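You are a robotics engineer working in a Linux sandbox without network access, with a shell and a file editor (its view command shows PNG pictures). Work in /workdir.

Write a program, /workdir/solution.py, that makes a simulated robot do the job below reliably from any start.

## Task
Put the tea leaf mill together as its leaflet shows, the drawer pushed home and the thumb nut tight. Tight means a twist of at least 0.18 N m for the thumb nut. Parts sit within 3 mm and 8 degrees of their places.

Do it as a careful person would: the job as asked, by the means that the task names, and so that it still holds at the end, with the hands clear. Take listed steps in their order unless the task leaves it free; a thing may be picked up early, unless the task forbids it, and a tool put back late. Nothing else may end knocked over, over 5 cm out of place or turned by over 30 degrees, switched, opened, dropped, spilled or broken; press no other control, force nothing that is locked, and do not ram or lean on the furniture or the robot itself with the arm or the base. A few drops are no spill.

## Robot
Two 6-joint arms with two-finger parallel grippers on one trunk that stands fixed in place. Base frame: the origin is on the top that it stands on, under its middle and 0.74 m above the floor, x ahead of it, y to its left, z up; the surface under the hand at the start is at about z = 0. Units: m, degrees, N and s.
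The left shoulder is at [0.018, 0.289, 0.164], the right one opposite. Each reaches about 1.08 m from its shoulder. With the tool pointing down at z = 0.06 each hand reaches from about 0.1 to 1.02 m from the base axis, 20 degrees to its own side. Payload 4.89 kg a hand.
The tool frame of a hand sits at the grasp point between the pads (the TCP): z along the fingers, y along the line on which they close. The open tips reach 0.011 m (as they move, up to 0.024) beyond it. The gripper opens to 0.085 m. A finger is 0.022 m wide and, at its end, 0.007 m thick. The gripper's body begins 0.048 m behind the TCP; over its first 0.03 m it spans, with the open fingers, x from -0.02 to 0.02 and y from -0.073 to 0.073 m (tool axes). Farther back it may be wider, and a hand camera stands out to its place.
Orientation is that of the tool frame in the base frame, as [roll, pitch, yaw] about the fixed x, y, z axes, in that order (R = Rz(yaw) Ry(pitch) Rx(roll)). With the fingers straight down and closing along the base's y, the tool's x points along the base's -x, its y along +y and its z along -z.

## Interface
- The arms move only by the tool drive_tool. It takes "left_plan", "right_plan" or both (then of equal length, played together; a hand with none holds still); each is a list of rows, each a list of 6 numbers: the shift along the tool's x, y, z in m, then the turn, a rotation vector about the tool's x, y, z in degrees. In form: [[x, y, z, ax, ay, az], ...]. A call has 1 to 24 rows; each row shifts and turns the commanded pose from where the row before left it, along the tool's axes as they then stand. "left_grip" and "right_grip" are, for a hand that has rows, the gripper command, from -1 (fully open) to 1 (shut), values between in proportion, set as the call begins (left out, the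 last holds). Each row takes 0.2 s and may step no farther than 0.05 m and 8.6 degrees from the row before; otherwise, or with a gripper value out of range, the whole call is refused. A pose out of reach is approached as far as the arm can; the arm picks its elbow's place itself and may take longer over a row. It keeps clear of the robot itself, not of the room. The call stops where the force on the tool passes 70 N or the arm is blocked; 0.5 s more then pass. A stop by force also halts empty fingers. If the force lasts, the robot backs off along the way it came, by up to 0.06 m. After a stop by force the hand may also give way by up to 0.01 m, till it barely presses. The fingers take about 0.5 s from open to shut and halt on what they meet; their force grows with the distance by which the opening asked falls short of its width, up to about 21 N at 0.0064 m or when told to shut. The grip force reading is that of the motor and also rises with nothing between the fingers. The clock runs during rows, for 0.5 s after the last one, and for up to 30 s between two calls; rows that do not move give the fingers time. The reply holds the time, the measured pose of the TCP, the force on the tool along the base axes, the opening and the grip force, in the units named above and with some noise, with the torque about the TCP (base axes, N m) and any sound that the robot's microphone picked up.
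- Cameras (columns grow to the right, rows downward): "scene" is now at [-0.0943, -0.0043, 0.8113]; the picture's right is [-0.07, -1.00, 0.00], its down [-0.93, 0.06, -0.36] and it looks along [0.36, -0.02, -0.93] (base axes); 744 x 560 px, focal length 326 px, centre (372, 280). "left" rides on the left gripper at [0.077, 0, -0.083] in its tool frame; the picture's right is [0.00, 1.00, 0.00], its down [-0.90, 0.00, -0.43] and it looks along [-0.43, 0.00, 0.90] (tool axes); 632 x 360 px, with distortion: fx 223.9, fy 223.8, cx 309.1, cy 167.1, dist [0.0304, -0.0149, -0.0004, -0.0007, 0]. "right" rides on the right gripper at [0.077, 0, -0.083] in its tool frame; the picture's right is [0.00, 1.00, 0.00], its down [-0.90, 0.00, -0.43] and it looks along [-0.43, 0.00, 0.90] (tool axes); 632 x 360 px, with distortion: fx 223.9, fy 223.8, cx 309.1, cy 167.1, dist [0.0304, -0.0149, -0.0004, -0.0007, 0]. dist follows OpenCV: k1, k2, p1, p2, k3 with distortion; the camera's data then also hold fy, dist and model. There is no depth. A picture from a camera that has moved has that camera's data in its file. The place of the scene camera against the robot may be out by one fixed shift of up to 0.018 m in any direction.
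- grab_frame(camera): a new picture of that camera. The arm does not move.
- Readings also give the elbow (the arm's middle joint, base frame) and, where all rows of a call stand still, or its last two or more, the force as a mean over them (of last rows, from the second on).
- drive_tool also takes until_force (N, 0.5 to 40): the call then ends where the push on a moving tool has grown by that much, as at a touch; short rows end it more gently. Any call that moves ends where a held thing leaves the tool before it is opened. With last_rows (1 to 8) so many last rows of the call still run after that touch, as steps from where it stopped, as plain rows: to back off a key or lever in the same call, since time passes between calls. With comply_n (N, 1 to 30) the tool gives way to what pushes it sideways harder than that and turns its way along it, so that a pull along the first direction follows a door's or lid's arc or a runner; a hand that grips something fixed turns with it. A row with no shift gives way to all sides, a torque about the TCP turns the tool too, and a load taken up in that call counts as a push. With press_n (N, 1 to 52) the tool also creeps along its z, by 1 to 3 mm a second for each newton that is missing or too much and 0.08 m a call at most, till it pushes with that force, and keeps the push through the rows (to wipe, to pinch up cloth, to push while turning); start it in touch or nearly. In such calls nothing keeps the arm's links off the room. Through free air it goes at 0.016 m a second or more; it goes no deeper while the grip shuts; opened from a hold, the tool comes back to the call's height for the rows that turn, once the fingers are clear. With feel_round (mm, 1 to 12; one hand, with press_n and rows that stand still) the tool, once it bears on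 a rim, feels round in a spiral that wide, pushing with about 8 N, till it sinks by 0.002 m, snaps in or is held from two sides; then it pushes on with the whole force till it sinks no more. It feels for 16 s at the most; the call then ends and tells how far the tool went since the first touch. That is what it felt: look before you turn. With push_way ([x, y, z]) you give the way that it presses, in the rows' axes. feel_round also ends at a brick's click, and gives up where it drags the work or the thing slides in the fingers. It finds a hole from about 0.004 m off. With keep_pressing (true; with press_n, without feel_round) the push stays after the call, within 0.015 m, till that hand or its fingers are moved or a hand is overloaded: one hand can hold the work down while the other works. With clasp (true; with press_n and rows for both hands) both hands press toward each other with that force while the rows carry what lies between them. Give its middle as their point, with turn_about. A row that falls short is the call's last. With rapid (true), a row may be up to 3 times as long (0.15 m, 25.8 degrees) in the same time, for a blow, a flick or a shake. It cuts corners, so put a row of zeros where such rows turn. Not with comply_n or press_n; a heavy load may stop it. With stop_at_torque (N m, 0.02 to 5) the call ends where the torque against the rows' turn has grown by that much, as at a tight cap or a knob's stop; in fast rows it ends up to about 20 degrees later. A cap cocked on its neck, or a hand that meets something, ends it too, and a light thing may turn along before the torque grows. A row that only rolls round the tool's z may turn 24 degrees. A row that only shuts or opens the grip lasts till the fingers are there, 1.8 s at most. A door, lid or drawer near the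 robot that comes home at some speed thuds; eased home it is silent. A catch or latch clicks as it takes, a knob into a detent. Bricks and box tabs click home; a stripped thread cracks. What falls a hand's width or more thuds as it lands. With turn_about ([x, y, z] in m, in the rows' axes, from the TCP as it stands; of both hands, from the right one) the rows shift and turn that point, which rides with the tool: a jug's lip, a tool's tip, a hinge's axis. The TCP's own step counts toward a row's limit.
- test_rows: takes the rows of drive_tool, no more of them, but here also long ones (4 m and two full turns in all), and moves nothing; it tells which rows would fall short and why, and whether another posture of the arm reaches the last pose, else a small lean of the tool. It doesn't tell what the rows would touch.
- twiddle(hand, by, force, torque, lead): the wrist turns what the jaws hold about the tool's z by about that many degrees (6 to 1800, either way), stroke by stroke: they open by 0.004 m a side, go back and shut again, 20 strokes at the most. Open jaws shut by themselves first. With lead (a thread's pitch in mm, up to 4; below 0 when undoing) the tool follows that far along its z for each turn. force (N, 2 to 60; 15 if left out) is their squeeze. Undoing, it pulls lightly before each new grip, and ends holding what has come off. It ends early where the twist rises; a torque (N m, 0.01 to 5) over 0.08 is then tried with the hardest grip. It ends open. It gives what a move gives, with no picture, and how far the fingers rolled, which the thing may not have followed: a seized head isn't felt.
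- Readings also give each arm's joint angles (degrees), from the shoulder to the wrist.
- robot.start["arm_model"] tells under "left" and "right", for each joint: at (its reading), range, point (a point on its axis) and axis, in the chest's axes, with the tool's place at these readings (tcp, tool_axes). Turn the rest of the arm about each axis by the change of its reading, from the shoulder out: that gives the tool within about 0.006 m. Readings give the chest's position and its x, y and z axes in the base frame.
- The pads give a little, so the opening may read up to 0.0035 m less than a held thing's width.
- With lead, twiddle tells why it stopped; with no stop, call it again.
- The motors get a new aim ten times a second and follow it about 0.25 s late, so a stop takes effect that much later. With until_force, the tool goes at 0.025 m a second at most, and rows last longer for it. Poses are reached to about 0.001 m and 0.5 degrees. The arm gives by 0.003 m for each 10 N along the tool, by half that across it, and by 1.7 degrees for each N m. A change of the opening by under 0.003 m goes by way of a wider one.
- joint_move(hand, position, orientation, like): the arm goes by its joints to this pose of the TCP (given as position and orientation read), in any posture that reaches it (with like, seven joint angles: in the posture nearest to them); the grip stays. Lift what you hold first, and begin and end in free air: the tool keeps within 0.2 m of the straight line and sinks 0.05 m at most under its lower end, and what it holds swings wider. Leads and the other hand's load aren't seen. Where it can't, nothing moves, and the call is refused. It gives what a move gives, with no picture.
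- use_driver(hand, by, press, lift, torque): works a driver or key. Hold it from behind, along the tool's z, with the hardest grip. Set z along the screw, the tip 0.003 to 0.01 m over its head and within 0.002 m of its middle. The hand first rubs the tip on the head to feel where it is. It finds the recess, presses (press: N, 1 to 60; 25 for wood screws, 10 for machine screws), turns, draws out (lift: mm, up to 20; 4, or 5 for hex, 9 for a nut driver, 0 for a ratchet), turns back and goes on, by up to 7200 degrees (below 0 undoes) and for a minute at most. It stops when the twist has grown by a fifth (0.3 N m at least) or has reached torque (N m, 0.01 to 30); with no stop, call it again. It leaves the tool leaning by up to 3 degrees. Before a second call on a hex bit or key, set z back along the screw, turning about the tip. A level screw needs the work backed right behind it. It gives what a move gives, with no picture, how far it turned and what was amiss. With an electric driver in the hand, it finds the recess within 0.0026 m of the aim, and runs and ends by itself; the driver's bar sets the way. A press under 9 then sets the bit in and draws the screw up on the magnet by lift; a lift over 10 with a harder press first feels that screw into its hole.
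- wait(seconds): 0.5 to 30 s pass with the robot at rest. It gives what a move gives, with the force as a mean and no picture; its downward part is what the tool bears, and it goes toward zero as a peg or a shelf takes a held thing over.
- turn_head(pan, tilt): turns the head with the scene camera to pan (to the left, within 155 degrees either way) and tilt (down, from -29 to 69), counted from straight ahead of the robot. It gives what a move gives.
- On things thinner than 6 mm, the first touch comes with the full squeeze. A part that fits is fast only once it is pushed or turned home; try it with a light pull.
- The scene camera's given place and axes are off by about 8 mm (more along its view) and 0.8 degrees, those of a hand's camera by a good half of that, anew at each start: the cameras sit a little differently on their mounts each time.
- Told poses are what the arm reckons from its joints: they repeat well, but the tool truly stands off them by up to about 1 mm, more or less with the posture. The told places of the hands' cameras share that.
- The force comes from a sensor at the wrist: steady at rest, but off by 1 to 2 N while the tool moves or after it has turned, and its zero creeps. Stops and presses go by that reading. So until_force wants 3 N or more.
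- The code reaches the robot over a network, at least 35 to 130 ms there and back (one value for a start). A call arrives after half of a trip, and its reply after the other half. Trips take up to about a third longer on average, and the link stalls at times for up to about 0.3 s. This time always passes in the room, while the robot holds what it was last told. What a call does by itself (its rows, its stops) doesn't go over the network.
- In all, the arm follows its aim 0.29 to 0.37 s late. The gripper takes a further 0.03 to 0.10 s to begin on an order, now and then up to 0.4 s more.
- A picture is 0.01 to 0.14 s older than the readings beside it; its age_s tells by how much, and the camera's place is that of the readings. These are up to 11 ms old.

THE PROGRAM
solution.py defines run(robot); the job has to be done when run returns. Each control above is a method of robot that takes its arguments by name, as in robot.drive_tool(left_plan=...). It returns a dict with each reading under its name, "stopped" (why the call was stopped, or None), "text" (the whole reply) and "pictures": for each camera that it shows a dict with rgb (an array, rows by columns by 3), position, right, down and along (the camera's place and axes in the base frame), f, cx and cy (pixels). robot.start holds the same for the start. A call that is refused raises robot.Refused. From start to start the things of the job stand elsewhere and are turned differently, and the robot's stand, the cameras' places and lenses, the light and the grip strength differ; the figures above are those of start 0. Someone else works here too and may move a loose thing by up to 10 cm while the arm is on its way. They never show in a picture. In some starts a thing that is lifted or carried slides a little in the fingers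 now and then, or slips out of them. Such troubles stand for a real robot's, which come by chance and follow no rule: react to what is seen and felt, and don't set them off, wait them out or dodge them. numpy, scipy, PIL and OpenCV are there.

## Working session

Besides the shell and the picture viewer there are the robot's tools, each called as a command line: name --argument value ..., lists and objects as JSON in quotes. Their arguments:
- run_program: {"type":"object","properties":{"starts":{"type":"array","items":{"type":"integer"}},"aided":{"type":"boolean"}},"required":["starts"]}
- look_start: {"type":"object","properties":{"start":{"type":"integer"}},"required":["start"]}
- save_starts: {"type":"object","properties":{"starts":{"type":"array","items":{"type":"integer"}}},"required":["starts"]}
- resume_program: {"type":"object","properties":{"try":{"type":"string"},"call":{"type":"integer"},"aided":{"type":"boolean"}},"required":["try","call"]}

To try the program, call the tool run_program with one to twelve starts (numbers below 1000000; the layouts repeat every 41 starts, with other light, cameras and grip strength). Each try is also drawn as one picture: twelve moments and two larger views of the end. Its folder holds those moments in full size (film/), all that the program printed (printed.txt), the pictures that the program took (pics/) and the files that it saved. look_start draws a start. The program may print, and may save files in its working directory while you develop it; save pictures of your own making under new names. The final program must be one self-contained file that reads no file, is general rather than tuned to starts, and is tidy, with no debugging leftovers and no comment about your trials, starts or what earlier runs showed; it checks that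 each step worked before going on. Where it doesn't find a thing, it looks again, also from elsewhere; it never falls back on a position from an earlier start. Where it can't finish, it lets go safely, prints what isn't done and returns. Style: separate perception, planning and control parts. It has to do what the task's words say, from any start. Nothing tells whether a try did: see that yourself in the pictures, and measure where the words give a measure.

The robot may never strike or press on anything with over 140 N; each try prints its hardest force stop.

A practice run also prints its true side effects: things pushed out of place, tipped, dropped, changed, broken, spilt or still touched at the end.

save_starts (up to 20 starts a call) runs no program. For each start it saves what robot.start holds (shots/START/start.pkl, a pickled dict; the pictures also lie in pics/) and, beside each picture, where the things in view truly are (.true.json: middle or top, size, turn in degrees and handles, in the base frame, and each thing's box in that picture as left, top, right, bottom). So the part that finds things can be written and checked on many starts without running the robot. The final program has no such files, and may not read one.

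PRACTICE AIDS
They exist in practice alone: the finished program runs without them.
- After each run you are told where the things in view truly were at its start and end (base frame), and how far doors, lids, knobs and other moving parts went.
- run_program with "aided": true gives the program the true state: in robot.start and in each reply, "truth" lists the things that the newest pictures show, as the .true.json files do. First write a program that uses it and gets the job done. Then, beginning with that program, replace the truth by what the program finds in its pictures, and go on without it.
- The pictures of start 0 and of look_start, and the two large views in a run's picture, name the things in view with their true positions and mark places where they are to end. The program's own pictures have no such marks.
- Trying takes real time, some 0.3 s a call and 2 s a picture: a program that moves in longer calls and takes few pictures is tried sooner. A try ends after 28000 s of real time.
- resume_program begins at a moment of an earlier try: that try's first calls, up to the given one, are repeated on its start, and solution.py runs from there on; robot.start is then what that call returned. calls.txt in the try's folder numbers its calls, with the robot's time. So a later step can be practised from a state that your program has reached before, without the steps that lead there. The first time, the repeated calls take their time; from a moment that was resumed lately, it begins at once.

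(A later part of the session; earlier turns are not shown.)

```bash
            expect(arm.holds(load.hold) and np.linalg.norm((arm.state - inside)[:3]) < 0.005, "the drawer does not go in")
        except Setback:
            arm.feel(out)
            raise
        self.release(arm, load)
        world.fitted += (DRAWER,)
        self.push_home(arm, *choice.way[0][3:])

    def push_home(self, arm, yaw, tilt):
        mill = self.world.places[MILL]
        behind, home = pushing_states(mill, yaw + wrap(4 * (mill.yaw - yaw)) / 4, tilt)
        expect(not arm.feel(behind), "the fingers met something before the drawer")
        arm.shut()
        arm.feel(shifted(home, mill.R[:, 1] * 0.002), force=3)
        arm.move(shifted(arm.state, -mill.R[:, 1] * 0.015), 0.01)
        arm.move(raised(arm.state, PERCH), 0.025)
        arm.open()

    def check(self, part):
        """Looks whether a fitted part is in its seat; a drawer that stands out is pushed again."""
        world = self.world
        if MILL not in world.places:
            self.eyes.seek(MILL)
        mill = world.places[MILL]
        view, shown = self.eyes.look_from(SIDES[0], world.seat(part)(part.middle), mill.yaw + 90, 35, 0.24)
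        expect(MILL in shown, "the mill is not where it was")
        body, off = seat_check(view, world, part)


def run(robot):
    job = Job(robot)
    undone = job.do()
    if undone:
        print("Not done:", ", ".join(part.name for part in undone))
EOF
python3 - <<'EOF'
p='/workdir/src/b_parts.py'; s=open(p).read()
s=s.replace('''    seat: tuple = ()  # its place in the mill's frame
''','''    seat: tuple = ()  # its place in the mill's frame
    release: float = 0.0  # how far over its seat the fingers let go of it
''')
s=s.replace('''    round=True, seat=(0, 0, 0.075),
    holds=(Hold((0, 0, 0.002), 0.032''','''    round=True, seat=(0, 0, 0.075), release=0.0075,
    holds=(Hold((0, 0, 0.002), 0.032''')
s=s.replace('''    round=True, seat=(0, 0, 0.158),''','''    round=True, seat=(0, 0, 0.158), release=0.007,''')
open(p,'w').write(s)
EOF
cat > dev/x_log.py <<'EOF'
# ---- development logging ----
import pickle as _pk, time as _tm, traceback as _tb, builtins as _bi, os as _os
_BY={p.name:p for p in STEPS}; _BY['leaflet']=LEAFLET; _BY['leaf mill base']=MILL
_LOG=open('log.txt','w'); _S=dict(T={},n=0,job=None,t0=_tm.time())
def _log(*a): _bi.print(*a,file=_LOG,flush=True)
def print(*a): _bi.print('[%.0f]'%_S['job'].link.readings['t'],*[str(x)[:150] for x in a]); _log('PRINT',*a)
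def _true(th):
    c=np.array(th['centre']); n=th['name']; F=Frame.upright(c[0],c[1],th['foot_top_z'][0],th['yaw'])
    if n=='leaflet': return Frame.upright(c[0],c[1],0,th['yaw']+90)*Frame((-0.0965,0,0))
    return F*Frame({'powder drawer':(0,0.0105,0),'mill crank':(-0.0365,0,0)}.get(n,(0,0,0)))
def _tw(F): return np.r_[F.p*1000,Rotation.from_matrix(F.R).as_rotvec(degrees=True)].round(1).tolist()
def _plain(F): return (F.p,F.R)
class _Robot:
    def __init__(s,r): s._r=r; s.start=r.start; s.Refused=r.Refused; s.calls=0
    def __getattr__(s,name):
        def f(**k):
            r=getattr(s._r,name)(**k); s.calls+=1; job=_S['job']
            for th in r.get('truth') or []: _S['T'][th['name']]=th
            if name=='grab_frame':
                _S['n']+=1; w=job.world; side=k['camera']; m=job.eyes.mounts[side]; ld=w.loads.get(side)
                _pk.dump(dict(side=side,pic=dict(r['pictures'][side]),last={a:b for a,b in job.link.readings.items() if a not in('pictures','truth')},truth=r.get('truth'),known=dict(_S['T']),mount=m and _plain(m),
                    places={t.name:_plain(p) for t,p in w.places.items()},fitted=[t.name for t in w.fitted],table=w.table,
                    load=ld and (ld.part.name,_plain(ld.in_tool),ld.hold.width),step=_S.get('step')),open('v%03d.pkl'%_S['n'],'wb'))
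                _log('  #%d picture v%03d %s'%(s.calls,_S['n'],side))
            elif 'right_position' in r:
                side=k.get('hand') or ('left' if 'left_plan' in k else 'right'); job.link.readings=r; a=job.hands.arms[side]
                _log('  #%d t%.1f %s %s %d rows %s'%(s.calls,r['t'],name,side[0],len(k.get(side+'_plan',())),{x:(y if not isinstance(y,float) else round(y,2)) for x,y in k.items() if not x.endswith('plan') and x not in('push_way','hand')} or ''),
                     (a.state*[1e3,1e3,1e3,1,1]).round(1).tolist(),'F',r[side+'_force'],'M',r[side+'_moment'],'o',r[side+'_opening'],(r['stopped'] or '')[:200],
                     {x:y for x,y in r.items() if not x.startswith(('left','right','chest','head')) and x not in('t','text','stopped','truth','pictures')} or '')
                if name=='twiddle' or 'feel_round' in k: _log('     TEXT',' | '.join(l for l in r['text'].split('\n') if not l.startswith(('left','right','chest','head')))[:600])
            return r
        return f
def _trace(cls,name):
    f=getattr(cls,name)
    def g(self,*a,**k):
        t=_tm.process_time(); _S['step']=name
        _log('>>',name,*[x.name if isinstance(x,Thing) else x.part.name if isinstance(x,Load) else '%s %s score %.3f'%(x.side,(x.way[-1]*[1e3,1e3,1e3,1,1]).round(0).tolist(),x.score) if isinstance(x,Choice) else x if isinstance(x,str) else '' for x in a])
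        return f(self,*a,**k)
    setattr(cls,name,g)
for _c,_ns in ((Job,'take set_down turn_mill put_on tighten slide_in push_home check get_clear stand_up'),(Eyes,'survey seek calibrate find_front')):
    for _n in _ns.split():
        if hasattr(_c,_n): _trace(_c,_n)
_take_in=take_in
def take_in(world,view,*a,**k):
    shown=_take_in(world,view,*a,**k); out=[]
    for t,b in shown.items():
        th=_S['T'].get(t.name); e=''
        if th: e=' e%s'%((b.place.p-_true(th).p)[:2]*1000).round(1).tolist()+('' if t.round else ' y%.1f'%wrap(b.place.yaw-th['yaw']))+(' TILT%d'%th['tilt'] if th['tilt']>3 else '')
        else: e=' @%s'%(b.place.p[:2]*1000).round(0).tolist()+('' if t.round else ' y%.0f'%b.place.yaw)
        out.append('%s c%.2f s%.2f v%.1f%s'%(t.name.split()[-1],b.colour,b.support,b.share,e))
    _log('     shown:',' | '.join(out),'; missing',[t.name.split()[-1] for t in SEARCH_ORDER if world.loose(t) and t not in world.places]); return shown
_follow=follow_load
def follow_load(view,load,*a):
    r=_follow(view,load,*a); P=view.hand*load.in_tool; th=_S['T'].get(load.part.name)
    _log('     load:',*['s%.2f n%d %s'%(b.support,b.points,_tw(P.inverse()*b.place)) for b in (r if isinstance(r,tuple) else [r])],th and 'true %s tilt %s'%((P.local(_true(th).p)*1000).round(1).tolist(),th['tilt'])); return r
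_seat=seat_check
def seat_check(view,world,part):
    r=_seat(view,world,part); th=_S['T'].get(part.name); m=_S['T'].get(MILL.name)
    _log('     seat:',part.name,'s%.2f n%d'%(r[0].support,r[0].points),_tw(r[1]),th and m and 'true %s tilt %s'%(_tw((_true(m)*Frame(part.seat)).inverse()*_true(th)),th['tilt'])); return r
_front=front_of
def front_of(signs):
    r=_front(signs); _log('     front',r,[' '.join('%d:%.1f/%.2f'%(k,*x) for k,x in enumerate(s) if x[0]) for s in signs]); return r
_cal=calibrate
def calibrate(world,views):
    r=_cal(world,views); _log('     MOUNT',r and _tw(r)); return r
_leaf=find_leaflet
def find_leaflet(views):
    r=_leaf(views); th=_S['T'].get('leaflet'); _log('     LEAFLET',r and _tw(r),r and th and _tw(_true(th).inverse()*r),'wall',_S['job'].world.wall,_S['job'].world.table.round(3).tolist()); return r
_init=Job.__init__
def _job_init(self,robot): _S['job']=self; _init(self,robot)
Job.__init__=_job_init
_run=run
def run(robot):
    for th in robot.start.get('truth') or []: _S['T'][th['name']]=th
    r=_Robot(robot)
    try: _run(r)
    except Exception: _bi.print(_tb.format_exc()[-1500:]); _log(_tb.format_exc())
    print('end; calls %d pictures %d real %.0f s cpu %.0f s'%(r.calls,_S['n'],_tm.time()-_S['t0'],_tm.process_time()))
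EOF
python3 dev/build.py dev/x_log.py && python3 -m pyflakes dev/sol.py 2>&1 | head; python3 -c "import sys; sys.path.insert(0,'dev'); import sol"
```

```text
python3.13: No module named pyflakes
```

run_program --starts '[17,0,25]' --aided true

```text
start 17: the program ran to its end; ended at 337 s after 157 calls; force stops 0; side effects: wm drawer is still touched; picture: runs/017_start17/film.png
truly, at the start (base frame, m): leaf mill base middle [0.203, -0.055, 0.085], turned 56.0 degrees; powder drawer middle [0.253, 0.126, 0.017], turned 37.0 degrees; burr cone middle [0.398, 0.169, 0.013], turned 59.0 degrees; burr ring middle [0.271, 0.275, 0.01], turned 56.0 degrees; copper hopper middle [0.392, 0.01, 0.025], turned -179.0 degrees; hopper lid middle [0.403, -0.369, 0.011], turned -26.0 degrees; mill crank middle [0.338, -0.204, 0.018], turned 31.0 degrees; thumb nut middle [0.316, -0.355, 0.008], turned 52.0 degrees; leaflet middle [0.55, -0.075, 0.133], turned -92.0 degrees
truly, at the end (base frame, m): leaf mill base middle [0.186, -0.043, 0.085], turned 57.0 degrees; powder drawer middle [0.285, -0.107, 0.21], turned 57.0 degrees; burr cone middle [0.398, 0.169, 0.013], turned 59.0 degrees; burr ring middle [0.271, 0.275, 0.01], turned 56.0 degrees; copper hopper middle [0.392, 0.01, 0.025], turned -179.0 degrees; hopper lid middle [0.403, -0.369, 0.011], turned -26.0 degrees; mill crank middle [0.338, -0.204, 0.018], turned 31.0 degrees; thumb nut middle [0.316, -0.355, 0.008], turned 52.0 degrees; leaflet middle [0.55, -0.075, 0.133], turned -92.0 degrees
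[61] Setback: the powder drawer is not where it was
[126] Setback: the drawer does not go in
[151] Setback: the drawer does not go in
[176] Setback: the drawer does not go in
[201] Setback: the drawer does not go in
[226] Setback: the drawer does not go in
[252] Setback: the drawer does not go in
[277] Setback: the drawer does not go in
[302] Setback: the drawer does not go in
[328] Setback: the drawer does not go in
[337] Not done: powder drawer, burr cone, burr ring, copper hopper, hopper lid, mill crank, thumb nut
[337] end; calls 157 pictures 43 real 631 s cpu 39 s

start 0: the program ran to its end; ended at 189 s after 82 calls; force stops 0; side effects: wm drawer is still touched; picture: runs/017_start0/film.png
truly, at the start (base frame, m): leaf mill base middle [0.235, -0.007, 0.085], turned 38.0 degrees; powder drawer middle [0.086, 0.216, 0.017], turned 108.0 degrees; burr cone middle [0.387, 0.117, 0.013], turned -149.0 degrees; burr ring middle [0.289, 0.232, 0.01], turned 129.0 degrees; copper hopper middle [0.13, -0.204, 0.025], turned -88.0 degrees; hopper lid middle [0.393, -0.193, 0.011], turned -102.0 degrees; mill crank middle [0.226, -0.206, 0.018], turned 115.0 degrees; thumb nut middle [0.382, -0.055, 0.008], turned -143.0 degrees; leaflet middle [0.577, 0.018, 0.133], turned -92.0 degrees
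truly, at the end (base frame, m): leaf mill base middle [0.235, -0.007, 0.085], turned 38.0 degrees; powder drawer middle [0.306, -0.095, 0.213], turned 38.0 degrees; burr cone middle [0.387, 0.117, 0.013], turned -149.0 degrees; burr ring middle [0.289, 0.232, 0.01], turned 129.0 degrees; copper hopper middle [0.13, -0.204, 0.025], turned -88.0 degrees; hopper lid middle [0.393, -0.193, 0.011], turned -102.0 degrees; mill crank middle [0.226, -0.206, 0.018], turned 115.0 degrees; thumb nut middle [0.382, -0.055, 0.008], turned -143.0 degrees; leaflet middle [0.577, 0.018, 0.133], turned -92.0 degrees
[119] Setback: the leaf mill base is not where it was
[126] Setback: the leaf mill base is not where it was
[134] Setback: the leaf mill base is not where it was
[142] Setback: the leaf mill base is not where it was
[150] Setback: the leaf mill base is not where it was
[158] Setback: the leaf mill base is not where it was
[165] Setback: the leaf mill base is not where it was
[173] Setback: the leaf mill base is not where it was
[181] Setback: the leaf mill base is not where it was
[188] Setback: the leaf mill base is not where it was
[188] Not done: powder drawer, burr cone, burr ring, copper hopper, hopper lid, mill crank, thumb nut
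[188] end; calls 82 pictures 33 real 351 s cpu 42 s

start 25: the program ran to its end; ended at 95 s after 34 calls; force stops 0; side effects: wm drawer is still touched; picture: runs/017_start25/film.png
truly, at the start (base frame, m): leaf mill base middle [0.279, -0.124, 0.085], turned 3.0 degrees; powder drawer middle [0.115, 0.198, 0.017], turned -40.0 degrees; burr cone middle [0.465, 0.269, 0.013], turned -141.0 degrees; burr ring middle [0.316, 0.011, 0.01], turned -112.0 degrees; copper hopper middle [0.406, -0.057, 0.025], turned 154.0 degrees; hopper lid middle [0.086, -0.255, 0.011], turned 152.0 degrees; mill crank middle [0.357, 0.146, 0.018], turned 114.0 degrees; thumb nut middle [0.241, -0.24, 0.008], turned -84.0 degrees; leaflet middle [0.566, -0.096, 0.133], turned -92.0 degrees
truly, at the end (base frame, m): leaf mill base middle [0.279, -0.124, 0.085], turned 3.0 degrees; powder drawer middle [0.149, 0.242, 0.213], turned -40.0 degrees; burr cone middle [0.465, 0.269, 0.013], turned -141.0 degrees; burr ring middle [0.316, 0.011, 0.01], turned -112.0 degrees; copper hopper middle [0.406, -0.057, 0.025], turned 154.0 degrees; hopper lid middle [0.086, -0.255, 0.011], turned 152.0 degrees; mill crank middle [0.357, 0.146, 0.018], turned 114.0 degrees; thumb nut middle [0.241, -0.24, 0.008], turned -84.0 degrees
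[94] Setback: there is no clear way for the idle arm
[94] Setback: there is no clear way for the idle arm
[94] Setback: there is no clear way for the idle arm
[94] Setback: there is no clear way for the idle arm
[94] Setback: there is no clear way for the idle arm
[94] Setback: there is no clear way for the idle arm
[94] Setback: there is no clear way for the idle arm
[94] Setback: there is no clear way for the idle arm
[94] Setback: there is no clear way for the idle arm
[94] Setback: there is no clear way for the idle arm
[94] Not done: powder drawer, burr cone, burr ring, copper hopper, hopper lid, mill crank, thumb nut
[94] end; calls 34 pictures 11 real 230 s cpu 117 s
```

```bash
cd /workdir && cut -c1-330 runs/017_start17/log.txt | head -110
```

```text
>> survey
  #1 t1.5 drive_tool r 4 rows  [493.5, -266.2, 439.8, 0.0, 0.0] F [-0.1, -0.1, 0.0] M [0.0, -0.02, -0.01] o 0.0852  
  #2 t2.8 drive_tool l 3 rows  [542.0, 145.2, 439.9, 0.0, -0.0] F [0.4, 0.3, -0.2] M [-0.05, 0.05, -0.02] o 0.0852  
  #3 t4.7 drive_tool l 6 rows  [379.9, 250.0, 489.6, -0.3, 20.1] F [2.2, -0.7, 1.1] M [0.1, 0.31, 0.02] o 0.0852  
  #4 picture v001 left
  #5 t6.5 drive_tool r 5 rows  [380.5, -250.1, 490.4, -0.1, 20.2] F [1.0, 0.0, 0.4] M [0.0, 0.21, 0.0] o 0.0852  
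  #6 picture v002 right
  #7 t8.7 drive_tool l 7 rows  [335.1, 250.5, 490.6, 0.2, -20.0] F [-1.1, 0.3, -0.8] M [-0.04, -0.11, 0.01] o 0.0852  
  #8 picture v003 left
  #9 t10.9 drive_tool r 7 rows  [335.0, -250.3, 490.9, 0.2, -19.9] F [0.1, 0.6, 0.6] M [-0.08, -0.05, 0.02] o 0.0852  
  #10 picture v004 right
     LEAFLET [460.2, -65.6, 0.0, 0.0, 0.0, -1.6] [6.5, 6.3, 0.0, 0.0, 0.0, 0.4] wall 0.52 [[-0.058, -0.692], [0.734, 0.496]]
     shown: hopper c0.95 s0.93 v1.0 e[7.1, 0.3] | lid c0.78 s0.98 v0.9 e[5.8, -0.1] | crank c0.75 s1.00 v0.4 e[0.7, 10.8] y-10.0 | cone c0.62 s0.80 v1.0 e[6.2, 0.6] ; missing ['base', 'drawer', 'ring', 'nut']
     shown: drawer c0.92 s0.60 v1.0 e[560.1, -636.0] y-41.2 | hopper c0.86 s0.83 v0.9 e[-3.5, 0.6] | lid c0.93 s0.88 v1.0 e[-7.2, 2.6] | cone c0.93 s0.82 v1.0 e[-5.6, 1.1] ; missing ['base', 'ring', 'nut']
     shown: base c0.66 s0.91 v1.0 e[3.5, -0.1] y-89.8 | hopper c0.59 s0.88 v0.6 e[2.3, 0.8] | lid c0.81 s0.99 v1.0 e[3.1, 2.9] | ring c0.97 s0.63 v1.0 e[4.7, -0.3] | crank c0.79 s0.96 v1.0 e[4.3, 0.5] y0.1 | cone c0.70 s0.84 v1.0 e[3.1, 0.9] | nut c0.98 s0.97 v1.0 e[3.9, 1.9] ; missing []
     shown: base c0.63 s0.87 v1.0 e[-5.1, 0.0] y-90.1 | hopper c0.88 s0.92 v0.6 e[-4.6, -0.2] | lid c0.93 s0.97 v1.0 e[-9.0, 0.5] | ring c0.87 s0.79 v1.0 e[-4.6, 0.1] | crank c0.76 s0.74 v1.0 e[-0.9, 2.7] y0.3 | cone c1.00 s0.97 v1.0 e[-5.3, -0.2] | nut c0.86 s0.93 v1.0 e[-8.1, 0.3] ; missing []
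>> calibrate right
  #11 t19.6 drive_tool r 10 rows  [159.1, -61.6, 240.4, 10.5, 23.7] F [0.1, -0.1, 0.3] M [0.0, 0.07, 0.03] o 0.0852  
  #12 picture v005 right
     shown: base c0.49 s0.88 v1.0 e[-4.9, 0.4] y-89.7 | hopper c0.81 s0.86 v0.8 e[-5.3, -1.0] | lid c0.74 s0.93 v1.0 e[-9.2, 2.8] | ring c0.74 s0.80 v1.0 e[-4.2, -0.6] | crank c0.69 s0.94 v1.0 e[-6.9, 0.1] y0.5 | nut c0.85 s0.94 v1.0 e[-7.4, 3.1] ; missing []
  #13 t23.9 drive_tool r 13 rows  [210.5, -121.5, 280.9, 100.8, 24.1] F [-4.4, 2.9, -0.6] M [-0.43, -0.52, -0.28] o 0.0852  
  #14 picture v006 right
     shown: base c0.64 s0.87 v1.0 e[1.1, -5.7] y-89.8 | hopper c0.86 s0.82 v1.0 e[0.1, -5.7] | ring c0.80 s0.63 v1.0 e[0.9, -10.2] | cone c0.93 s0.74 v1.0 e[-0.4, -5.3] ; missing []
  #15 t27.7 drive_tool r 13 rows  [236.3, -48.2, 239.9, 190.9, 24.0] F [-6.3, 3.0, -1.2] M [-0.49, -0.72, 0.18] o 0.0852  
  #16 picture v007 right
     shown: base c0.66 s0.83 v1.0 e[4.7, 1.2] y-89.9 | nut c0.89 s0.94 v1.0 e[1.6, 0.2] ; missing []
  #17 t34.1 drive_tool r 24 rows  [200.1, -6.0, 269.1, 0.4, 23.9] F [0.9, 0.1, 0.6] M [-0.03, 0.22, -0.01] o 0.0852  
  #18 t37.0 drive_tool r 11 rows  [184.8, 11.9, 281.5, -79.2, 23.9] F [4.3, -1.7, 1.7] M [0.37, 0.6, -0.16] o 0.0852  
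  #19 picture v008 right
     shown: base c0.50 s0.85 v1.0 e[-0.3, 6.6] y-90.1 | hopper c0.89 s0.87 v0.9 e[0.2, 4.3] | lid c0.56 s0.91 v1.0 e[-5.0, 12.4] | crank c0.77 s0.96 v1.0 e[-2.6, 7.6] y0.2 | nut c0.91 s0.91 v1.0 e[-4.4, 14.3] ; missing []
     shown: base c0.48 s0.90 v1.0 e[-4.8, 0.4] y-89.7 | hopper c0.81 s0.83 v0.8 e[-5.0, -0.8] | lid c0.75 s0.90 v1.0 e[-9.2, 5.0] | ring c0.75 s0.86 v1.0 e[-3.4, -3.0] | crank c0.69 s0.96 v1.0 e[-6.9, 0.3] y0.4 | nut c0.88 s0.96 v1.0 e[-7.1, 5.9] ; missing []
     shown: base c0.64 s0.88 v1.0 e[1.1, -5.6] y-89.8 | hopper c0.86 s0.81 v1.0 e[0.0, -5.7] | ring c0.81 s0.66 v1.0 e[1.1, -11.5] | cone c0.93 s0.74 v1.0 e[0.2, -5.7] ; missing []
     shown: base c0.66 s0.83 v1.0 e[4.7, 1.2] y-89.9 | nut c0.89 s0.94 v1.0 e[1.6, 0.2] ; missing []
     shown: base c0.50 s0.86 v1.0 e[-0.3, 6.6] y-90.1 | hopper c0.88 s0.87 v0.9 e[0.3, 4.4] | lid c0.56 s0.93 v1.0 e[-5.2, 12.7] | crank c0.77 s0.96 v1.0 e[-2.7, 7.6] y0.1 | nut c0.91 s0.91 v1.0 e[-4.4, 14.3] ; missing []
     shown: base c0.52 s0.85 v1.0 e[0.6, 0.9] y-89.3 | hopper c0.82 s0.96 v0.8 e[-0.4, 1.3] | lid c0.83 s0.91 v1.0 e[2.6, 1.2] | ring c0.80 s0.78 v1.0 e[-0.7, 3.7] | crank c0.72 s0.95 v1.0 e[2.0, 0.2] y0.6 | cone c0.84 s0.81 v1.0 e[-0.5, 2.7] | nut c0.91 s0.96 v1.0 e[2.3, 0.4] ; missing []
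     shown: base c0.65 s0.84 v1.0 e[0.4, 0.3] y-89.2 | hopper c0.90 s0.84 v1.0 e[1.4, 2.0] | ring c0.86 s0.69 v1.0 e[-0.8, 3.3] | cone c0.99 s0.79 v1.0 e[-0.1, 2.5] ; missing []
     shown: base c0.69 s0.85 v1.0 e[0.5, 1.0] y-89.2 | nut c0.90 s0.91 v1.0 e[2.7, -1.4] ; missing []
     shown: base c0.53 s0.85 v1.0 e[0.4, 0.4] y-89.3 | hopper c0.90 s0.86 v0.9 e[1.5, 2.5] | lid c0.66 s0.96 v1.0 e[3.1, 0.2] | crank c0.78 s0.92 v1.0 e[2.3, 0.0] y0.8 | nut c0.92 s0.91 v1.0 e[2.2, 0.2] ; missing []
     shown: base c0.53 s0.84 v1.0 e[0.6, 1.0] y-89.3 | hopper c0.83 s0.98 v0.7 e[-0.1, 1.3] | lid c0.82 s0.93 v1.0 e[3.2, 0.7] | ring c0.80 s0.79 v1.0 e[-0.8, 3.5] | crank c0.71 s0.94 v1.0 e[2.3, 0.0] y0.7 | cone c0.84 s0.81 v1.0 e[-0.4, 2.7] | nut c0.91 s0.96 v1.0 e[2.8, -0.1] ; missing []
     shown: base c0.65 s0.84 v1.0 e[0.4, 0.3] y-89.2 | hopper c0.90 s0.84 v1.0 e[1.6, 2.1] | ring c0.86 s0.69 v1.0 e[-0.7, 3.8] | cone c0.99 s0.79 v1.0 e[0.2, 3.1] ; missing []
     shown: base c0.69 s0.84 v1.0 e[0.6, 0.9] y-89.3 | nut c0.90 s0.91 v1.0 e[2.6, -1.1] ; missing []
     shown: base c0.53 s0.86 v1.0 e[0.4, 0.4] y-89.3 | hopper c0.90 s0.86 v0.9 e[1.3, 2.5] | lid c0.66 s0.96 v1.0 e[3.2, -0.3] | crank c0.78 s0.92 v1.0 e[2.4, -0.2] y0.9 | nut c0.92 s0.86 v1.0 e[2.3, -0.2] ; missing []
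     shown: base c0.53 s0.85 v1.0 e[0.6, 1.0] y-89.3 | hopper c0.83 s0.96 v0.7 e[-0.1, 1.4] | lid c0.81 s0.90 v1.0 e[3.3, 0.6] | ring c0.81 s0.77 v1.0 e[-0.7, 3.5] | crank c0.71 s0.95 v1.0 e[2.3, 0.0] y0.7 | cone c0.85 s0.81 v1.0 e[-0.3, 2.8] | nut c0.91 s0.94 v1.0 e[2.8, -0.2] ; missing []
     shown: base c0.65 s0.84 v1.0 e[0.4, 0.3] y-89.2 | hopper c0.90 s0.82 v1.0 e[1.7, 2.2] | ring c0.86 s0.69 v1.0 e[-0.5, 4.1] | cone c0.99 s0.79 v1.0 e[0.2, 3.1] ; missing []
     shown: base c0.69 s0.84 v1.0 e[0.6, 0.9] y-89.3 | nut c0.90 s0.91 v1.0 e[2.6, -1.1] ; missing []
     shown: base c0.53 s0.86 v1.0 e[0.4, 0.4] y-89.3 | hopper c0.89 s0.88 v0.9 e[1.3, 2.5] | lid c0.66 s0.96 v1.0 e[3.3, -0.4] | crank c0.79 s0.92 v1.0 e[2.4, -0.2] y0.9 | nut c0.93 s0.87 v1.0 e[2.3, -0.2] ; missing []
     MOUNT [-1.2, -0.1, -2.5, -0.8, 0.3, -0.5]
>> find_front 
     front 1 ['3:0.7/0.09', '0:0.7/0.10', '', '2:0.7/0.05 3:0.7/0.22']
     front 1 ['3:0.7/0.09', '0:0.7/0.10', '', '2:0.7/0.05 3:0.7/0.22']
     front 1 ['3:0.7/0.09', '0:0.7/0.10', '', '2:0.7/0.05 3:0.7/0.22']
     front 1 ['3:0.7/0.09', '0:0.7/0.10', '', '2:0.7/0.05 3:0.7/0.22']
     front 1 ['3:0.7/0.09', '0:0.7/0.10', '', '2:0.7/0.05 3:0.7/0.22']
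     front 1 ['3:0.7/0.09', '0:0.7/0.10', '', '2:0.7/0.05 3:0.7/0.22']
     front 1 ['3:0.7/0.09', '0:0.7/0.10', '', '2:0.7/0.05 3:0.7/0.22']
     front 1 ['3:0.7/0.09', '0:0.7/0.10', '', '2:0.7/0.05 3:0.7/0.22']
     front 1 ['3:0.7/0.09', '0:0.7/0.10', '', '2:0.7/0.05 3:0.7/0.22']
     front 1 ['3:0.7/0.09', '0:0.7/0.10', '', '2:0.7/0.05 3:0.7/0.22']
>> take right [805.0, -531.0, 31.0, -94.0, -32.0] score 0.015 powder drawer
  #20 t50.6 drive_tool r 2 rows  [184.5, 11.4, 289.8, -79.2, 23.9] F [4.0, -2.2, 0.9] M [0.37, 0.56, -0.14] o 0.0852  
  #21 t55.9 drive_tool r 23 rows  [803.4, -567.5, 290.1, -94.2, -31.8] F [3.4, 0.0, 0.4] M [0.0, 0.23, 0.28] o 0.0852  
  #22 t57.1 drive_tool r 3 rows  [801.4, -567.9, 225.4, -94.1, -32.0] F [3.7, 0.1, 0.5] M [0.01, 0.28, 0.28] o 0.0852  
  #23 t58.4 drive_tool r 2 rows {'right_grip': -0.88} [801.4, -567.9, 225.5, -94.1, -32.0] F [3.3, 0.4, 0.8] M [-0.03, 0.27, 0.27] o 0.08  
  #24 picture v009 right
     shown: lid c0.72 s0.92 v1.0 e[1.6, -1.9] ; missing []
  #25 t59.7 drive_tool r 2 rows {'right_grip': -0.88} [801.5, -567.9, 225.5, -94.1, -32.0] F [3.4, 0.2, 0.8] M [-0.02, 0.28, 0.27] o 0.08  
  #26 t60.6 drive_tool r 1 rows  [801.4, -567.9, 225.5, -94.1, -32.0] F [3.3, 0.0, 0.8] M [0.01, 0.26, 0.26] o 0.08  
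PRINT Setback: the powder drawer is not where it was
>> get_clear
>> seek powder drawer
  #27 t64.2 drive_tool r 14 rows  [772.5, -502.5, 268.3, 0.1, 9.2] F [0.4, 0.4, 0.2] M [-0.06, 0.09, -0.03] o 0.08  
  #28 picture v010 right
     shown:  ; missing ['drawer']
  #29 t68.5 drive_tool r 16 rows  [823.5, -530.4, 268.1, 120.0, 8.8] F [-4.9, 2.2, -1.0] M [-0.39, -0.61, -0.11] o 0.08  
  #30 picture v011 right
     shown:  ; missing ['drawer']
  #31 t74.5 drive_tool r 24 rows  [823.9, -483.2, 268.3, -72.1, 8.9] F [3.5, -1.8, 1.5] M [0.31, 0.47, -0.02] o 0.08  
  #32 t76.6 drive_tool r 7 rows  [824.0, -472.9, 268.4, -120.0, 8.9] F [5.2, -2.3, 1.8] M [0.41, 0.66, -0.07] o 0.08  
  #33 picture v012 right
     shown: lid c0.79 s0.97 v1.0 e[-1.3, -1.9] | nut c0.92 s0.88 v1.0 e[-1.2, -2.5] ; missing ['drawer']
  #34 t78.6 drive_tool r 3 rows  [823.8, -472.7, 328.3, -119.9, 8.7] F [5.3, -2.2, 1.4] M [0.39, 0.68, -0.07] o 0.08  
  #35 t83.3 drive_tool r 20 rows  [273.5, -0.5, 328.7, 0.1, 4.1] F [0.0, 0.2, 0.3] M [-0.02, 0.02, 0.01] o 0.08  
  #36 picture v013 right
     shown: base c0.62 s0.96 v0.8 e[0.8, 0.1] y1.2 | drawer c0.98 s0.84 v1.0 e[0.6, 0.4] y0.5 | hopper c0.80 s0.88 v1.0 e[2.0, 1.9] | lid c0.95 s0.97 v1.0 e[2.7, 0.6] | ring c0.83 s0.86 v1.0 e[-0.4, 2.4] | crank c0.83 s0.99 v1.0 e[2.5, -0.6] y0.4 | cone c0.93 s0.83 v1.0 e[0.6, 2.7] | nut c0.98 s0.97 v1.0 e[2.6, -0.1] ; missing [
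>> take right [265.0, 111.0, 31.0, -52.0, -32.0] score 0.014 powder drawer
  #37 t86.9 drive_tool r 9 rows  [288.2, 81.8, 225.0, -52.7, -32.1] F [1.5, 0.3, 0.5] M [-0.04, 0.01, 0.14] o 0.08  
  #38 t88.0 drive_tool r 2 rows {'right_grip': -0.88} [288.2, 81.7, 225.0, -52.6, -32.1] F [2.0, 0.4, 0.8] M [-0.07, 0.05, 0.17] o 0.08  
  #39 picture v014 right
     shown: base c0.62 s0.95 v0.3 e[1.3, -0.8] y0.3 | drawer c0.94 s0.75 v1.0 e[1.9, -0.4] y0.4 | hopper c0.79 s1.00 v0.2 e[3.2, 0.2] | ring c0.92 s0.88 v1.0 e[1.6, 1.3] | cone c0.83 s0.85 v0.6 e[2.6, 1.7] ; missing []
  #40 t94.3 drive_tool r 24 rows {'until_force': 5.0} [288.5, 82.0, 108.3, -52.6, -32.0] F [-0.2, 0.3, 0.3] M [-0.06, -0.03, -0.02] o 0.08  
  #41 t96.0 drive_tool r 5 rows {'until_force': 5.0} [289.2, 80.9, 90.7, -52.6, -32.0] F [0.0, -0.3, -0.3] M [0.08, 0.02, -0.01] o 0.08  
  #42 t97.9 drive_tool r 6 rows {'until_force': 5.0} [283.1, 89.2, 72.4, -52.6, -32.0] F [-0.1, 0.2, -0.4] M [0.0, -0.03, 0.0] o 0.08  
  #43 picture v015 right
     shown: base c0.57 s0.93 v0.3 e[-0.2, -1.2] y0.7 | drawer c0.92 s0.89 v1.0 e[1.1, -0.2] y0.6 | ring c0.94 s0.84 v0.9 e[1.0, 2.2] | cone c0.93 s0.87 v1.0 e[2.6, 2.0] ; missing []
  #44 t101.3 drive_tool r 11 rows {'until_force': 5.0} [265.6, 110.5, 31.0, -52.6, -32.1] F [0.1, 0.2, 0.5] M [-0.04, 0.0, 0.01] o 0.08  
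  #45 t102.8 drive_tool r 3 rows {'right_grip': 1.0} [265.8, 110.4, 31.5, -52.6, -32.1] F [-0.6, -0.6, 3.0] M [0.05, 0.0, -0.05] o 0.0564  
  #46 t104.1 drive_tool r 3 rows  [265.6, 110.0, 39.5, -52.1, -32.0] F [0.0, 0.3, -0.7] M [-0.02, 0.04, -0.01] o 0.0564  
  #47 t105.8 drive_tool r 5 rows  [284.4, 85.0, 91.0, -52.2, -31.9] F [0.0, -0.2, -1.1] M [0.04, 0.05, -0.02] o 0.0564  
  #48 t107.8 drive_tool r 7 rows  [288.8, 80.5, 224.8, -52.2, -32.1] F [0.1, 0.6, -0.9] M [-0.05, 0.04, 0.01] o 0.0564  
  #49 picture v016 right
     load: s0.71 n542 [0.4, 1.2, 0.0, 3.5, -0.0, -0.3] s0.87 n548 [0.4, 0.5, 1.9, 0.5, -0.0, -0.2] true [-0.2, 1.5, -0.3] tilt 0
     shown: base c0.64 s0.92 v0.3 e[1.1, -0.3] y-0.2 | hopper c0.87 s0.96 v0.3 e[2.8, 0.3] | ring c0.91 s0.76 v0.9 e[1.0, 0.8] | cone c0.91 s0.83 v1.0 e[2.1, 1.8] ; missing []
>> slide_in right [280.0, -107.0, 44.0, -34.0, -32.0] score 0.015 powder drawer
  #50 t111.2 drive_tool r 10 rows  [314.8, -131.2, 223.4, -34.3, -31.8] F [-1.1, 0.8, -0.5] M [-0.12, -0.11, -0.01] o 0.0564  
  #51 picture v017 right
     load: s0.82 n544 [0.4, -0.6, 0.0, -0.5, -0.0, 0.0] s0.83 n544 [0.4, -0.7, 0.3, -0.6, -0.0, 0.1] true [-0.9, 0.4, -1.6] tilt 0
     shown: base c0.58 s0.86 v0.4 e[0.5, 0.5] y0.4 | hopper c0.87 s0.84 v1.0 e[2.7, 2.0] | ring c0.90 s0.84 v1.0 e[0.1, 4.2] | cone c0.99 s0.96 v1.0 e[1.4, 4.5] ; missing []
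  #52 t112.6 drive_tool r 1 rows  [315.1, -129.7, 223.7, -33.8, -31.8] F [-1.2, 0.4, -0.5] M [-0.08, -0.11, -0.05] o 0.0564  
  #53 t118.1 drive_tool r 24 rows {'until_force': 5.0} [314.7, -129.9, 105.2, -33.7, -32.3] F [0.4, -0.2, -0.3] M [0.03, 0.03, 0.02] o 0.0564  
  #54 t121.6 drive_tool r 14 rows {'until_force': 5.0} [314.3, -129.5, 44.7, -33.7, -31.9] F [-0.3, 0.1, 0.0] M [-0.03, -0.07, -0.01] o 0.0564  
```

View /workdir/runs/017_start17/film.png

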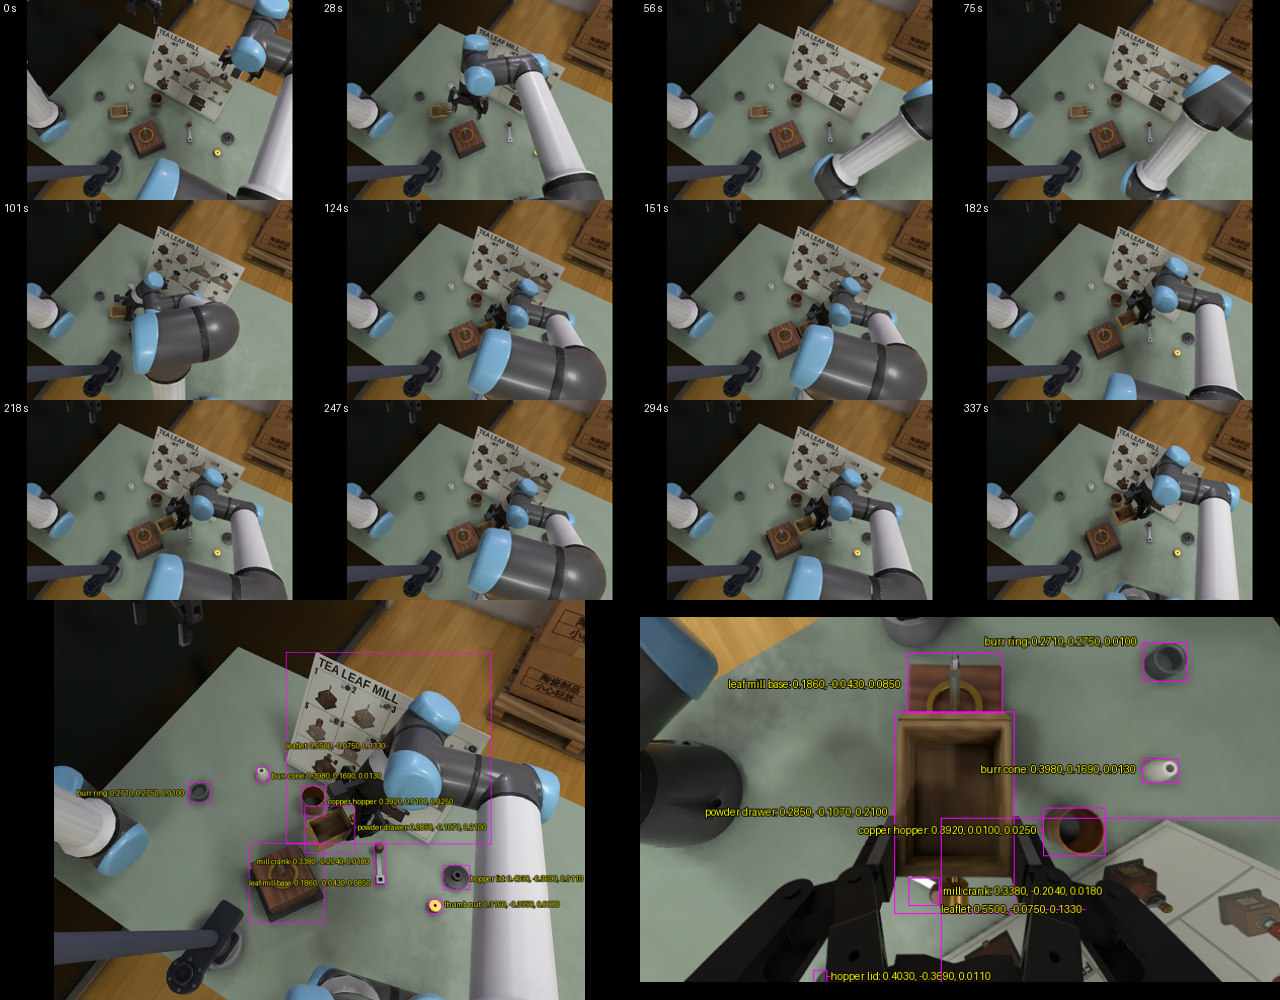

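```bash
cd /workdir && sed -n 111,150p runs/017_start17/log.txt | cut -c1-230; echo ......; grep -v "shown\|front" runs/017_start0/log.txt | cut -c1-200 | sed -n 20,85p
```

```text
  #55 picture v018 right
     load: s0.83 n542 [-0.0, 0.4, 0.0, 1.6, -0.0, 0.1] s0.82 n545 [-0.0, 0.2, 0.2, 1.1, -0.0, 0.1] true [-1.0, 1.6, -2.0] tilt 0
     shown: base c0.68 s0.90 v0.5 e[0.2, 0.7] y0.6 | hopper c0.82 s0.85 v0.8 e[2.0, 2.2] ; missing []
  #56 t123.1 drive_tool r 2 rows  [310.6, -127.0, 45.8, -33.2, -30.8] F [0.0, -0.2, -0.7] M [0.03, 0.01, -0.03] o 0.0564  
  #57 t124.4 drive_tool r 11 rows {'until_force': 3} [305.6, -122.9, 45.4, -33.2, -30.8] F [0.2, -0.2, 0.0] M [0.0, -0.03, -0.01] o 0.0564 stopped in row 3 (right hand): the force on the tool changed by as much as was asked; the c
  #58 picture v019 right
     load: s0.85 n543 [-0.6, -0.1, -0.0, -0.6, -0.0, -0.1] s0.87 n542 [-0.6, -0.1, 0.0, -0.7, -0.0, -0.1] true [-1.0, 0.9, -3.2] tilt 1
     shown: base c0.79 s0.96 v0.5 e[-0.1, -0.3] y-0.2 | hopper c0.81 s0.91 v0.8 e[1.7, 1.7] ; missing []
  #59 t126.3 drive_tool r 4 rows {'until_force': 5.0} [314.6, -129.2, 46.4, -33.2, -30.3] F [-0.3, 0.3, -0.8] M [-0.03, 0.03, 0.01] o 0.0564  
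PRINT Setback: the drawer does not go in
>> get_clear
  #60 t131.8 drive_tool r 24 rows {'until_force': 12} [314.4, -129.8, 165.7, -33.2, -30.0] F [-0.1, -0.5, -0.6] M [0.07, -0.01, -0.03] o 0.0564  
  #61 t135.1 drive_tool r 13 rows {'until_force': 12} [315.4, -128.9, 224.8, -33.3, -30.7] F [-0.1, 0.1, -0.8] M [-0.01, -0.03, 0.01] o 0.0564  
>> slide_in right [278.0, -104.0, 44.0, -33.0, -31.0] score 0.015 powder drawer
  #62 t136.0 drive_tool r 1 rows  [313.0, -127.2, 225.2, -33.3, -31.0] F [-0.4, -0.1, -0.1] M [0.01, -0.07, -0.03] o 0.0564  
  #63 picture v020 right
     load: s0.81 n543 [0.3, -0.4, -0.0, -1.0, -0.0, 0.2] s0.84 n544 [0.3, -0.4, -0.0, -1.0, -0.0, 0.2] true [-0.6, 1.4, -3.1] tilt 1
     shown: base c0.54 s0.89 v0.4 e[0.4, -0.0] y-0.3 | hopper c0.86 s0.83 v1.0 e[2.8, 1.9] | ring c0.91 s0.81 v1.0 e[-0.1, 5.2] | cone c0.98 s0.91 v1.0 e[1.4, 5.0] ; missing []
  #64 t137.4 drive_tool r 1 rows  [313.5, -127.7, 225.3, -33.3, -32.2] F [0.3, 0.1, 0.1] M [-0.04, -0.03, 0.03] o 0.0564  
  #65 t142.8 drive_tool r 24 rows {'until_force': 5.0} [313.8, -128.2, 108.8, -33.3, -32.0] F [0.1, -0.5, -0.1] M [0.05, -0.02, -0.02] o 0.0564  
  #66 t146.3 drive_tool r 14 rows {'until_force': 5.0} [314.2, -128.1, 44.8, -33.7, -32.2] F [0.0, 0.1, -0.5] M [-0.01, -0.02, 0.02] o 0.0564  
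  #67 picture v021 right
     load: s0.81 n549 [-0.0, 0.6, -0.0, 0.7, -0.0, -0.0] s0.83 n550 [0.0, 0.8, -0.3, 0.9, -0.0, -0.0] true [-0.1, 1.8, -2.3] tilt 0
     shown: base c0.68 s0.94 v0.5 e[-0.1, -0.1] y-0.2 | hopper c0.82 s0.88 v0.8 e[1.5, 1.9] ; missing []
  #68 t148.0 drive_tool r 2 rows  [308.3, -125.0, 44.1, -33.2, -31.5] F [-0.4, -0.3, -0.9] M [0.05, -0.02, -0.07] o 0.0564  
  #69 t149.2 drive_tool r 11 rows {'until_force': 3} [304.1, -121.7, 44.1, -33.3, -31.6] F [-0.1, -0.2, 0.0] M [-0.01, -0.07, -0.01] o 0.0564 stopped in row 3 (right hand): the force on the tool changed by as much as was asked; th
  #70 picture v022 right
     load: s0.83 n543 [0.1, -0.1, 0.0, 0.5, -0.0, -0.1] s0.85 n543 [0.1, -0.2, 0.3, 0.2, -0.0, -0.1] true [-0.4, 1.2, -2.3] tilt 1
     shown: base c0.78 s0.95 v0.5 e[0.2, 0.3] y-0.1 | hopper c0.81 s0.92 v0.7 e[2.2, 2.2] ; missing []
  #71 t151.1 drive_tool r 4 rows {'until_force': 5.0} [314.2, -127.2, 45.8, -33.2, -31.5] F [-0.1, 0.8, -0.3] M [-0.11, -0.05, 0.06] o 0.0564  
PRINT Setback: the drawer does not go in
>> get_clear
  #72 t156.6 drive_tool r 24 rows {'until_force': 12} [312.2, -127.4, 163.9, -33.2, -31.5] F [0.1, 0.0, 0.0] M [0.01, 0.01, -0.01] o 0.0564  
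  #73 t160.1 drive_tool r 14 rows {'until_force': 12} [313.4, -126.3, 225.6, -33.2, -31.5] F [-0.4, -0.1, -1.0] M [0.01, -0.01, -0.04] o 0.0564  
>> slide_in right [276.0, -102.0, 44.0, -33.0, -31.0] score 0.015 powder drawer
  #74 t161.0 drive_tool r 1 rows  [311.7, -126.1, 225.2, -33.3, -30.5] F [0.2, 0.2, -0.3] M [-0.05, 0.0, 0.0] o 0.0564  
  #75 picture v023 right
     load: s0.83 n544 [0.0, -0.6, 0.0, -1.1, -0.0, 0.1] s0.85 n547 [-0.0, -0.5, 0.0, -0.8, -0.0, 0.2] true [-0.8, 1.2, -2.8] tilt 2
     shown: base c0.53 s0.86 v0.4 e[0.8, -0.0] y-0.3 | hopper c0.84 s0.86 v1.0 e[3.1, 1.6] | ring c0.91 s0.79 v1.0 e[0.3, 3.9] | cone c1.00 s0.86 v1.0 e[1.5, 4.3] ; missing []
  #76 t162.5 drive_tool r 2 rows  [312.0, -126.4, 224.7, -33.2, -32.0] F [0.3, -0.4, -0.3] M [0.01, 0.02, 0.0] o 0.0564  
......
  #17 t34.5 drive_tool l 6 rows  [423.0, 378.8, 450.0, 15.1, -0.3] F [-1.7, 0.0, 0.2] M [-0.02, -0.24, -0.01] o 0.0851  
  #18 t40.1 drive_tool r 24 rows  [247.1, 35.6, 269.3, -17.4, 23.8] F [0.6, 0.2, -0.7] M [-0.06, 0.06, -0.02] o 0.0851  
  #19 t43.1 drive_tool r 11 rows  [239.1, 56.6, 281.4, -96.9, 23.8] F [2.9, 0.8, -1.4] M [-0.2, 0.45, -0.17] o 0.0851  
  #20 picture v008 right
     MOUNT [1.8, -0.4, 9.0, -0.3, 0.4, -0.0]
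  #21 t61.3 drive_tool r 18 rows  [161.0, -64.8, 242.2, 37.7, 30.8] F [-1.5, 0.1, 0.0] M [-0.02, -0.2, -0.07] o 0.0851  
  #22 picture v009 right
  #23 t64.6 drive_tool r 7 rows  [184.3, -1.6, 255.9, -6.8, 18.9] F [0.2, 0.2, -0.4] M [-0.06, 0.01, -0.01] o 0.0851  
  #24 picture v010 right
  #25 t70.8 drive_tool r 24 rows  [325.7, -18.0, 242.0, 173.0, 30.8] F [-3.7, -0.9, 1.3] M [0.09, -0.63, -0.09] o 0.0851  
  #26 picture v011 right
>> take right [104.0, 224.0, 30.0, 19.0, -42.0] score -0.006 powder drawer
  #27 t77.3 drive_tool r 23 rows  [679.8, -286.3, 450.0, 0.2, -0.1] F [-0.2, 0.6, -0.2] M [-0.1, -0.03, -0.01] o 0.0851  
  #28 t80.3 drive_tool l 11 rows  [528.9, -6.2, 449.8, -30.1, -0.1] F [2.5, -0.7, -0.1] M [0.09, 0.31, -0.02] o 0.0851  
  #29 t84.2 drive_tool r 14 rows  [282.6, -298.6, 147.5, 17.1, -0.0] F [-0.5, 0.1, 0.2] M [0.0, -0.07, 0.01] o 0.0851  
  #30 t88.2 drive_tool r 16 rows  [400.5, 261.6, 151.6, 22.1, -0.0] F [-0.9, -0.4, 0.0] M [0.06, -0.15, 0.01] o 0.0851  
  #31 t90.6 drive_tool r 8 rows  [148.1, 239.1, 139.7, 18.9, -42.0] F [0.3, -0.6, 0.2] M [0.11, -0.03, -0.05] o 0.0851  
  #32 t91.8 drive_tool r 2 rows {'right_grip': -0.88} [148.0, 239.2, 139.6, 18.9, -42.0] F [0.2, -0.4, 0.2] M [0.09, -0.03, -0.03] o 0.08  
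  #33 picture v012 right
  #34 t95.9 drive_tool r 13 rows {'until_force': 5.0} [152.3, 236.6, 82.8, 18.4, -42.2] F [-0.2, 0.0, 0.4] M [-0.01, -0.06, 0.01] o 0.08  
  #35 t97.9 drive_tool r 6 rows {'until_force': 5.0} [140.0, 232.8, 66.8, 18.0, -41.8] F [-0.1, 0.1, -0.5] M [-0.01, 0.03, 0.01] o 0.08  
  #36 picture v013 right
  #37 t101.2 drive_tool r 11 rows {'until_force': 5.0} [108.1, 221.8, 29.3, 18.6, -41.8] F [0.4, 0.0, 0.2] M [0.0, 0.02, -0.01] o 0.08  
  #38 t102.8 drive_tool r 3 rows {'right_grip': 1.0} [108.3, 221.9, 29.7, 18.6, -41.8] F [0.4, 0.0, 0.5] M [0.0, 0.03, -0.03] o 0.0564  
  #39 t104.4 drive_tool r 4 rows  [109.1, 221.7, 39.7, 18.6, -42.2] F [0.2, 0.1, -0.6] M [0.0, 0.03, 0.01] o 0.0564  
  #40 t106.2 drive_tool r 5 rows  [146.9, 234.2, 84.0, 18.6, -42.2] F [0.1, -0.3, -0.3] M [0.02, -0.01, -0.02] o 0.0564  
  #41 t107.8 drive_tool r 4 rows  [148.4, 239.7, 140.3, 18.8, -42.0] F [-0.1, 0.0, -0.4] M [0.0, -0.02, -0.01] o 0.0564  
  #42 picture v014 right
     load: s0.67 n621 [-0.9, 0.3, -0.0, -0.3, -0.0, -0.1] s0.78 n627 [-1.1, 0.6, 1.1, -0.2, -0.0, -0.0] true [0.0, 1.2, -0.7] tilt 0
>> slide_in right [294.0, -82.0, 39.0, -52.0, -42.0] score 0.014 powder drawer
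  #43 t113.9 drive_tool r 24 rows  [374.0, -239.7, 375.0, -30.6, -4.3] F [0.8, 0.8, -0.8] M [-0.15, 0.17, -0.01] o 0.0564  
  #44 t115.5 drive_tool r 4 rows  [402.7, -300.0, 402.7, -37.0, -0.2] F [1.0, 0.9, -1.4] M [-0.17, 0.21, -0.02] o 0.0564  
  #45 t118.7 drive_tool r 12 rows  [323.3, -116.0, 224.7, -52.1, -42.0] F [1.6, 1.0, 0.1] M [-0.18, 0.2, 0.15] o 0.0564  
  #46 picture v015 right
     load: s0.76 n623 [-0.2, -1.1, 0.0, 0.5, -0.0, 0.1] s0.77 n622 [-0.2, -1.1, 0.4, 0.3, 0.0, 0.1] true [1.6, 0.7, -1.2] tilt 0
PRINT Setback: the leaf mill base is not where it was
>> get_clear
>> seek leaf mill base
  #47 t122.3 drive_tool r 11 rows  [180.9, -6.4, 324.4, -0.1, 9.3] F [-0.3, 0.4, -1.4] M [-0.08, -0.04, -0.05] o 0.0564  
  #48 picture v016 right
     load: s0.69 n620 [-0.6, 0.2, -0.0, -0.4, 0.0, -0.0] s0.67 n621 [-0.5, -0.1, 0.1, -1.0, 0.0, 0.0] true [0.7, 37.4, -8.3] tilt 51
>> slide_in right [292.0, -82.0, 40.0, -52.0, -42.0] score 0.014 powder drawer
  #49 t126.3 drive_tool r 11 rows  [320.4, -115.5, 224.3, -52.0, -41.7] F [1.1, 1.3, 0.5] M [-0.26, 0.13, 0.14] o 0.0564  
  #50 picture v017 right
     load: s0.76 n618 [0.2, -0.2, 0.1, 0.4, -0.0, -0.0] s0.75 n621 [0.3, -0.3, 0.5, 0.2, -0.0, 0.0] true [2.7, 2.1, -1.7] tilt 0
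PRINT Setback: the leaf mill base is not where it was
>> get_clear
>> seek leaf mill base
  #51 t130.0 drive_tool r 11 rows  [179.1, -7.5, 325.9, -0.2, 8.8] F [0.2, 0.2, -1.0] M [-0.05, 0.05, -0.02] o 0.0564  
  #52 picture v018 right
     load: s0.71 n620 [-0.3, 0.4, 0.0, -0.3, -0.0, 0.0] s0.66 n620 [-0.3, -0.3, -0.7, -1.3, -0.0, 0.1] true [0.8, 36.8, -8.5] tilt 51
>> slide_in right [292.0, -82.0, 40.0, -52.0, -42.0] score 0.014 powder drawer
  #53 t134.2 drive_tool r 11 rows  [320.6, -114.9, 224.9, -52.2, -41.9] F [1.3, 1.4, 0.3] M [-0.26, 0.15, 0.16] o 0.0564  
  #54 picture v019 right
     load: s0.77 n619 [0.7, -0.1, 0.0, 0.3, -0.0, 0.2] s0.77 n624 [0.7, -0.2, 0.4, -0.1, -0.0, 0.2] true [2.8, 2.2, -1.5] tilt 0
PRINT Setback: the leaf mill base is not where it was
>> get_clear
>> seek leaf mill base
  #55 t137.7 drive_tool r 11 rows  [179.1, -7.6, 324.2, -0.1, 9.1] F [0.3, 0.2, -1.2] M [-0.08, 0.06, -0.03] o 0.0564  
  #56 picture v020 right
     load: s0.69 n623 [-0.4, 0.3, 0.0, 0.0, -0.0, -0.2] s0.66 n623 [-0.4, -0.4, -0.6, -1.3, -0.0, -0.1] true [2.0, 36.9, -8.3] tilt 51
>> slide_in right [291.0, -82.0, 40.0, -52.0, -41.0] score 0.014 powder drawer
  #57 t142.1 drive_tool r 11 rows  [319.3, -115.2, 225.5, -52.1, -41.1] F [1.5, 1.1, 0.1] M [-0.2, 0.19, 0.16] o 0.0564  
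  #58 picture v021 right
     load: s0.77 n620 [0.6, -0.6, 0.0, 0.1, -0.0, 0.0] s0.76 n620 [0.6, -0.6, 0.1, -0.1, -0.0, 0.0] true [2.3, 1.6, -1.7] tilt 1
PRINT Setback: the leaf mill base is not where it was
```

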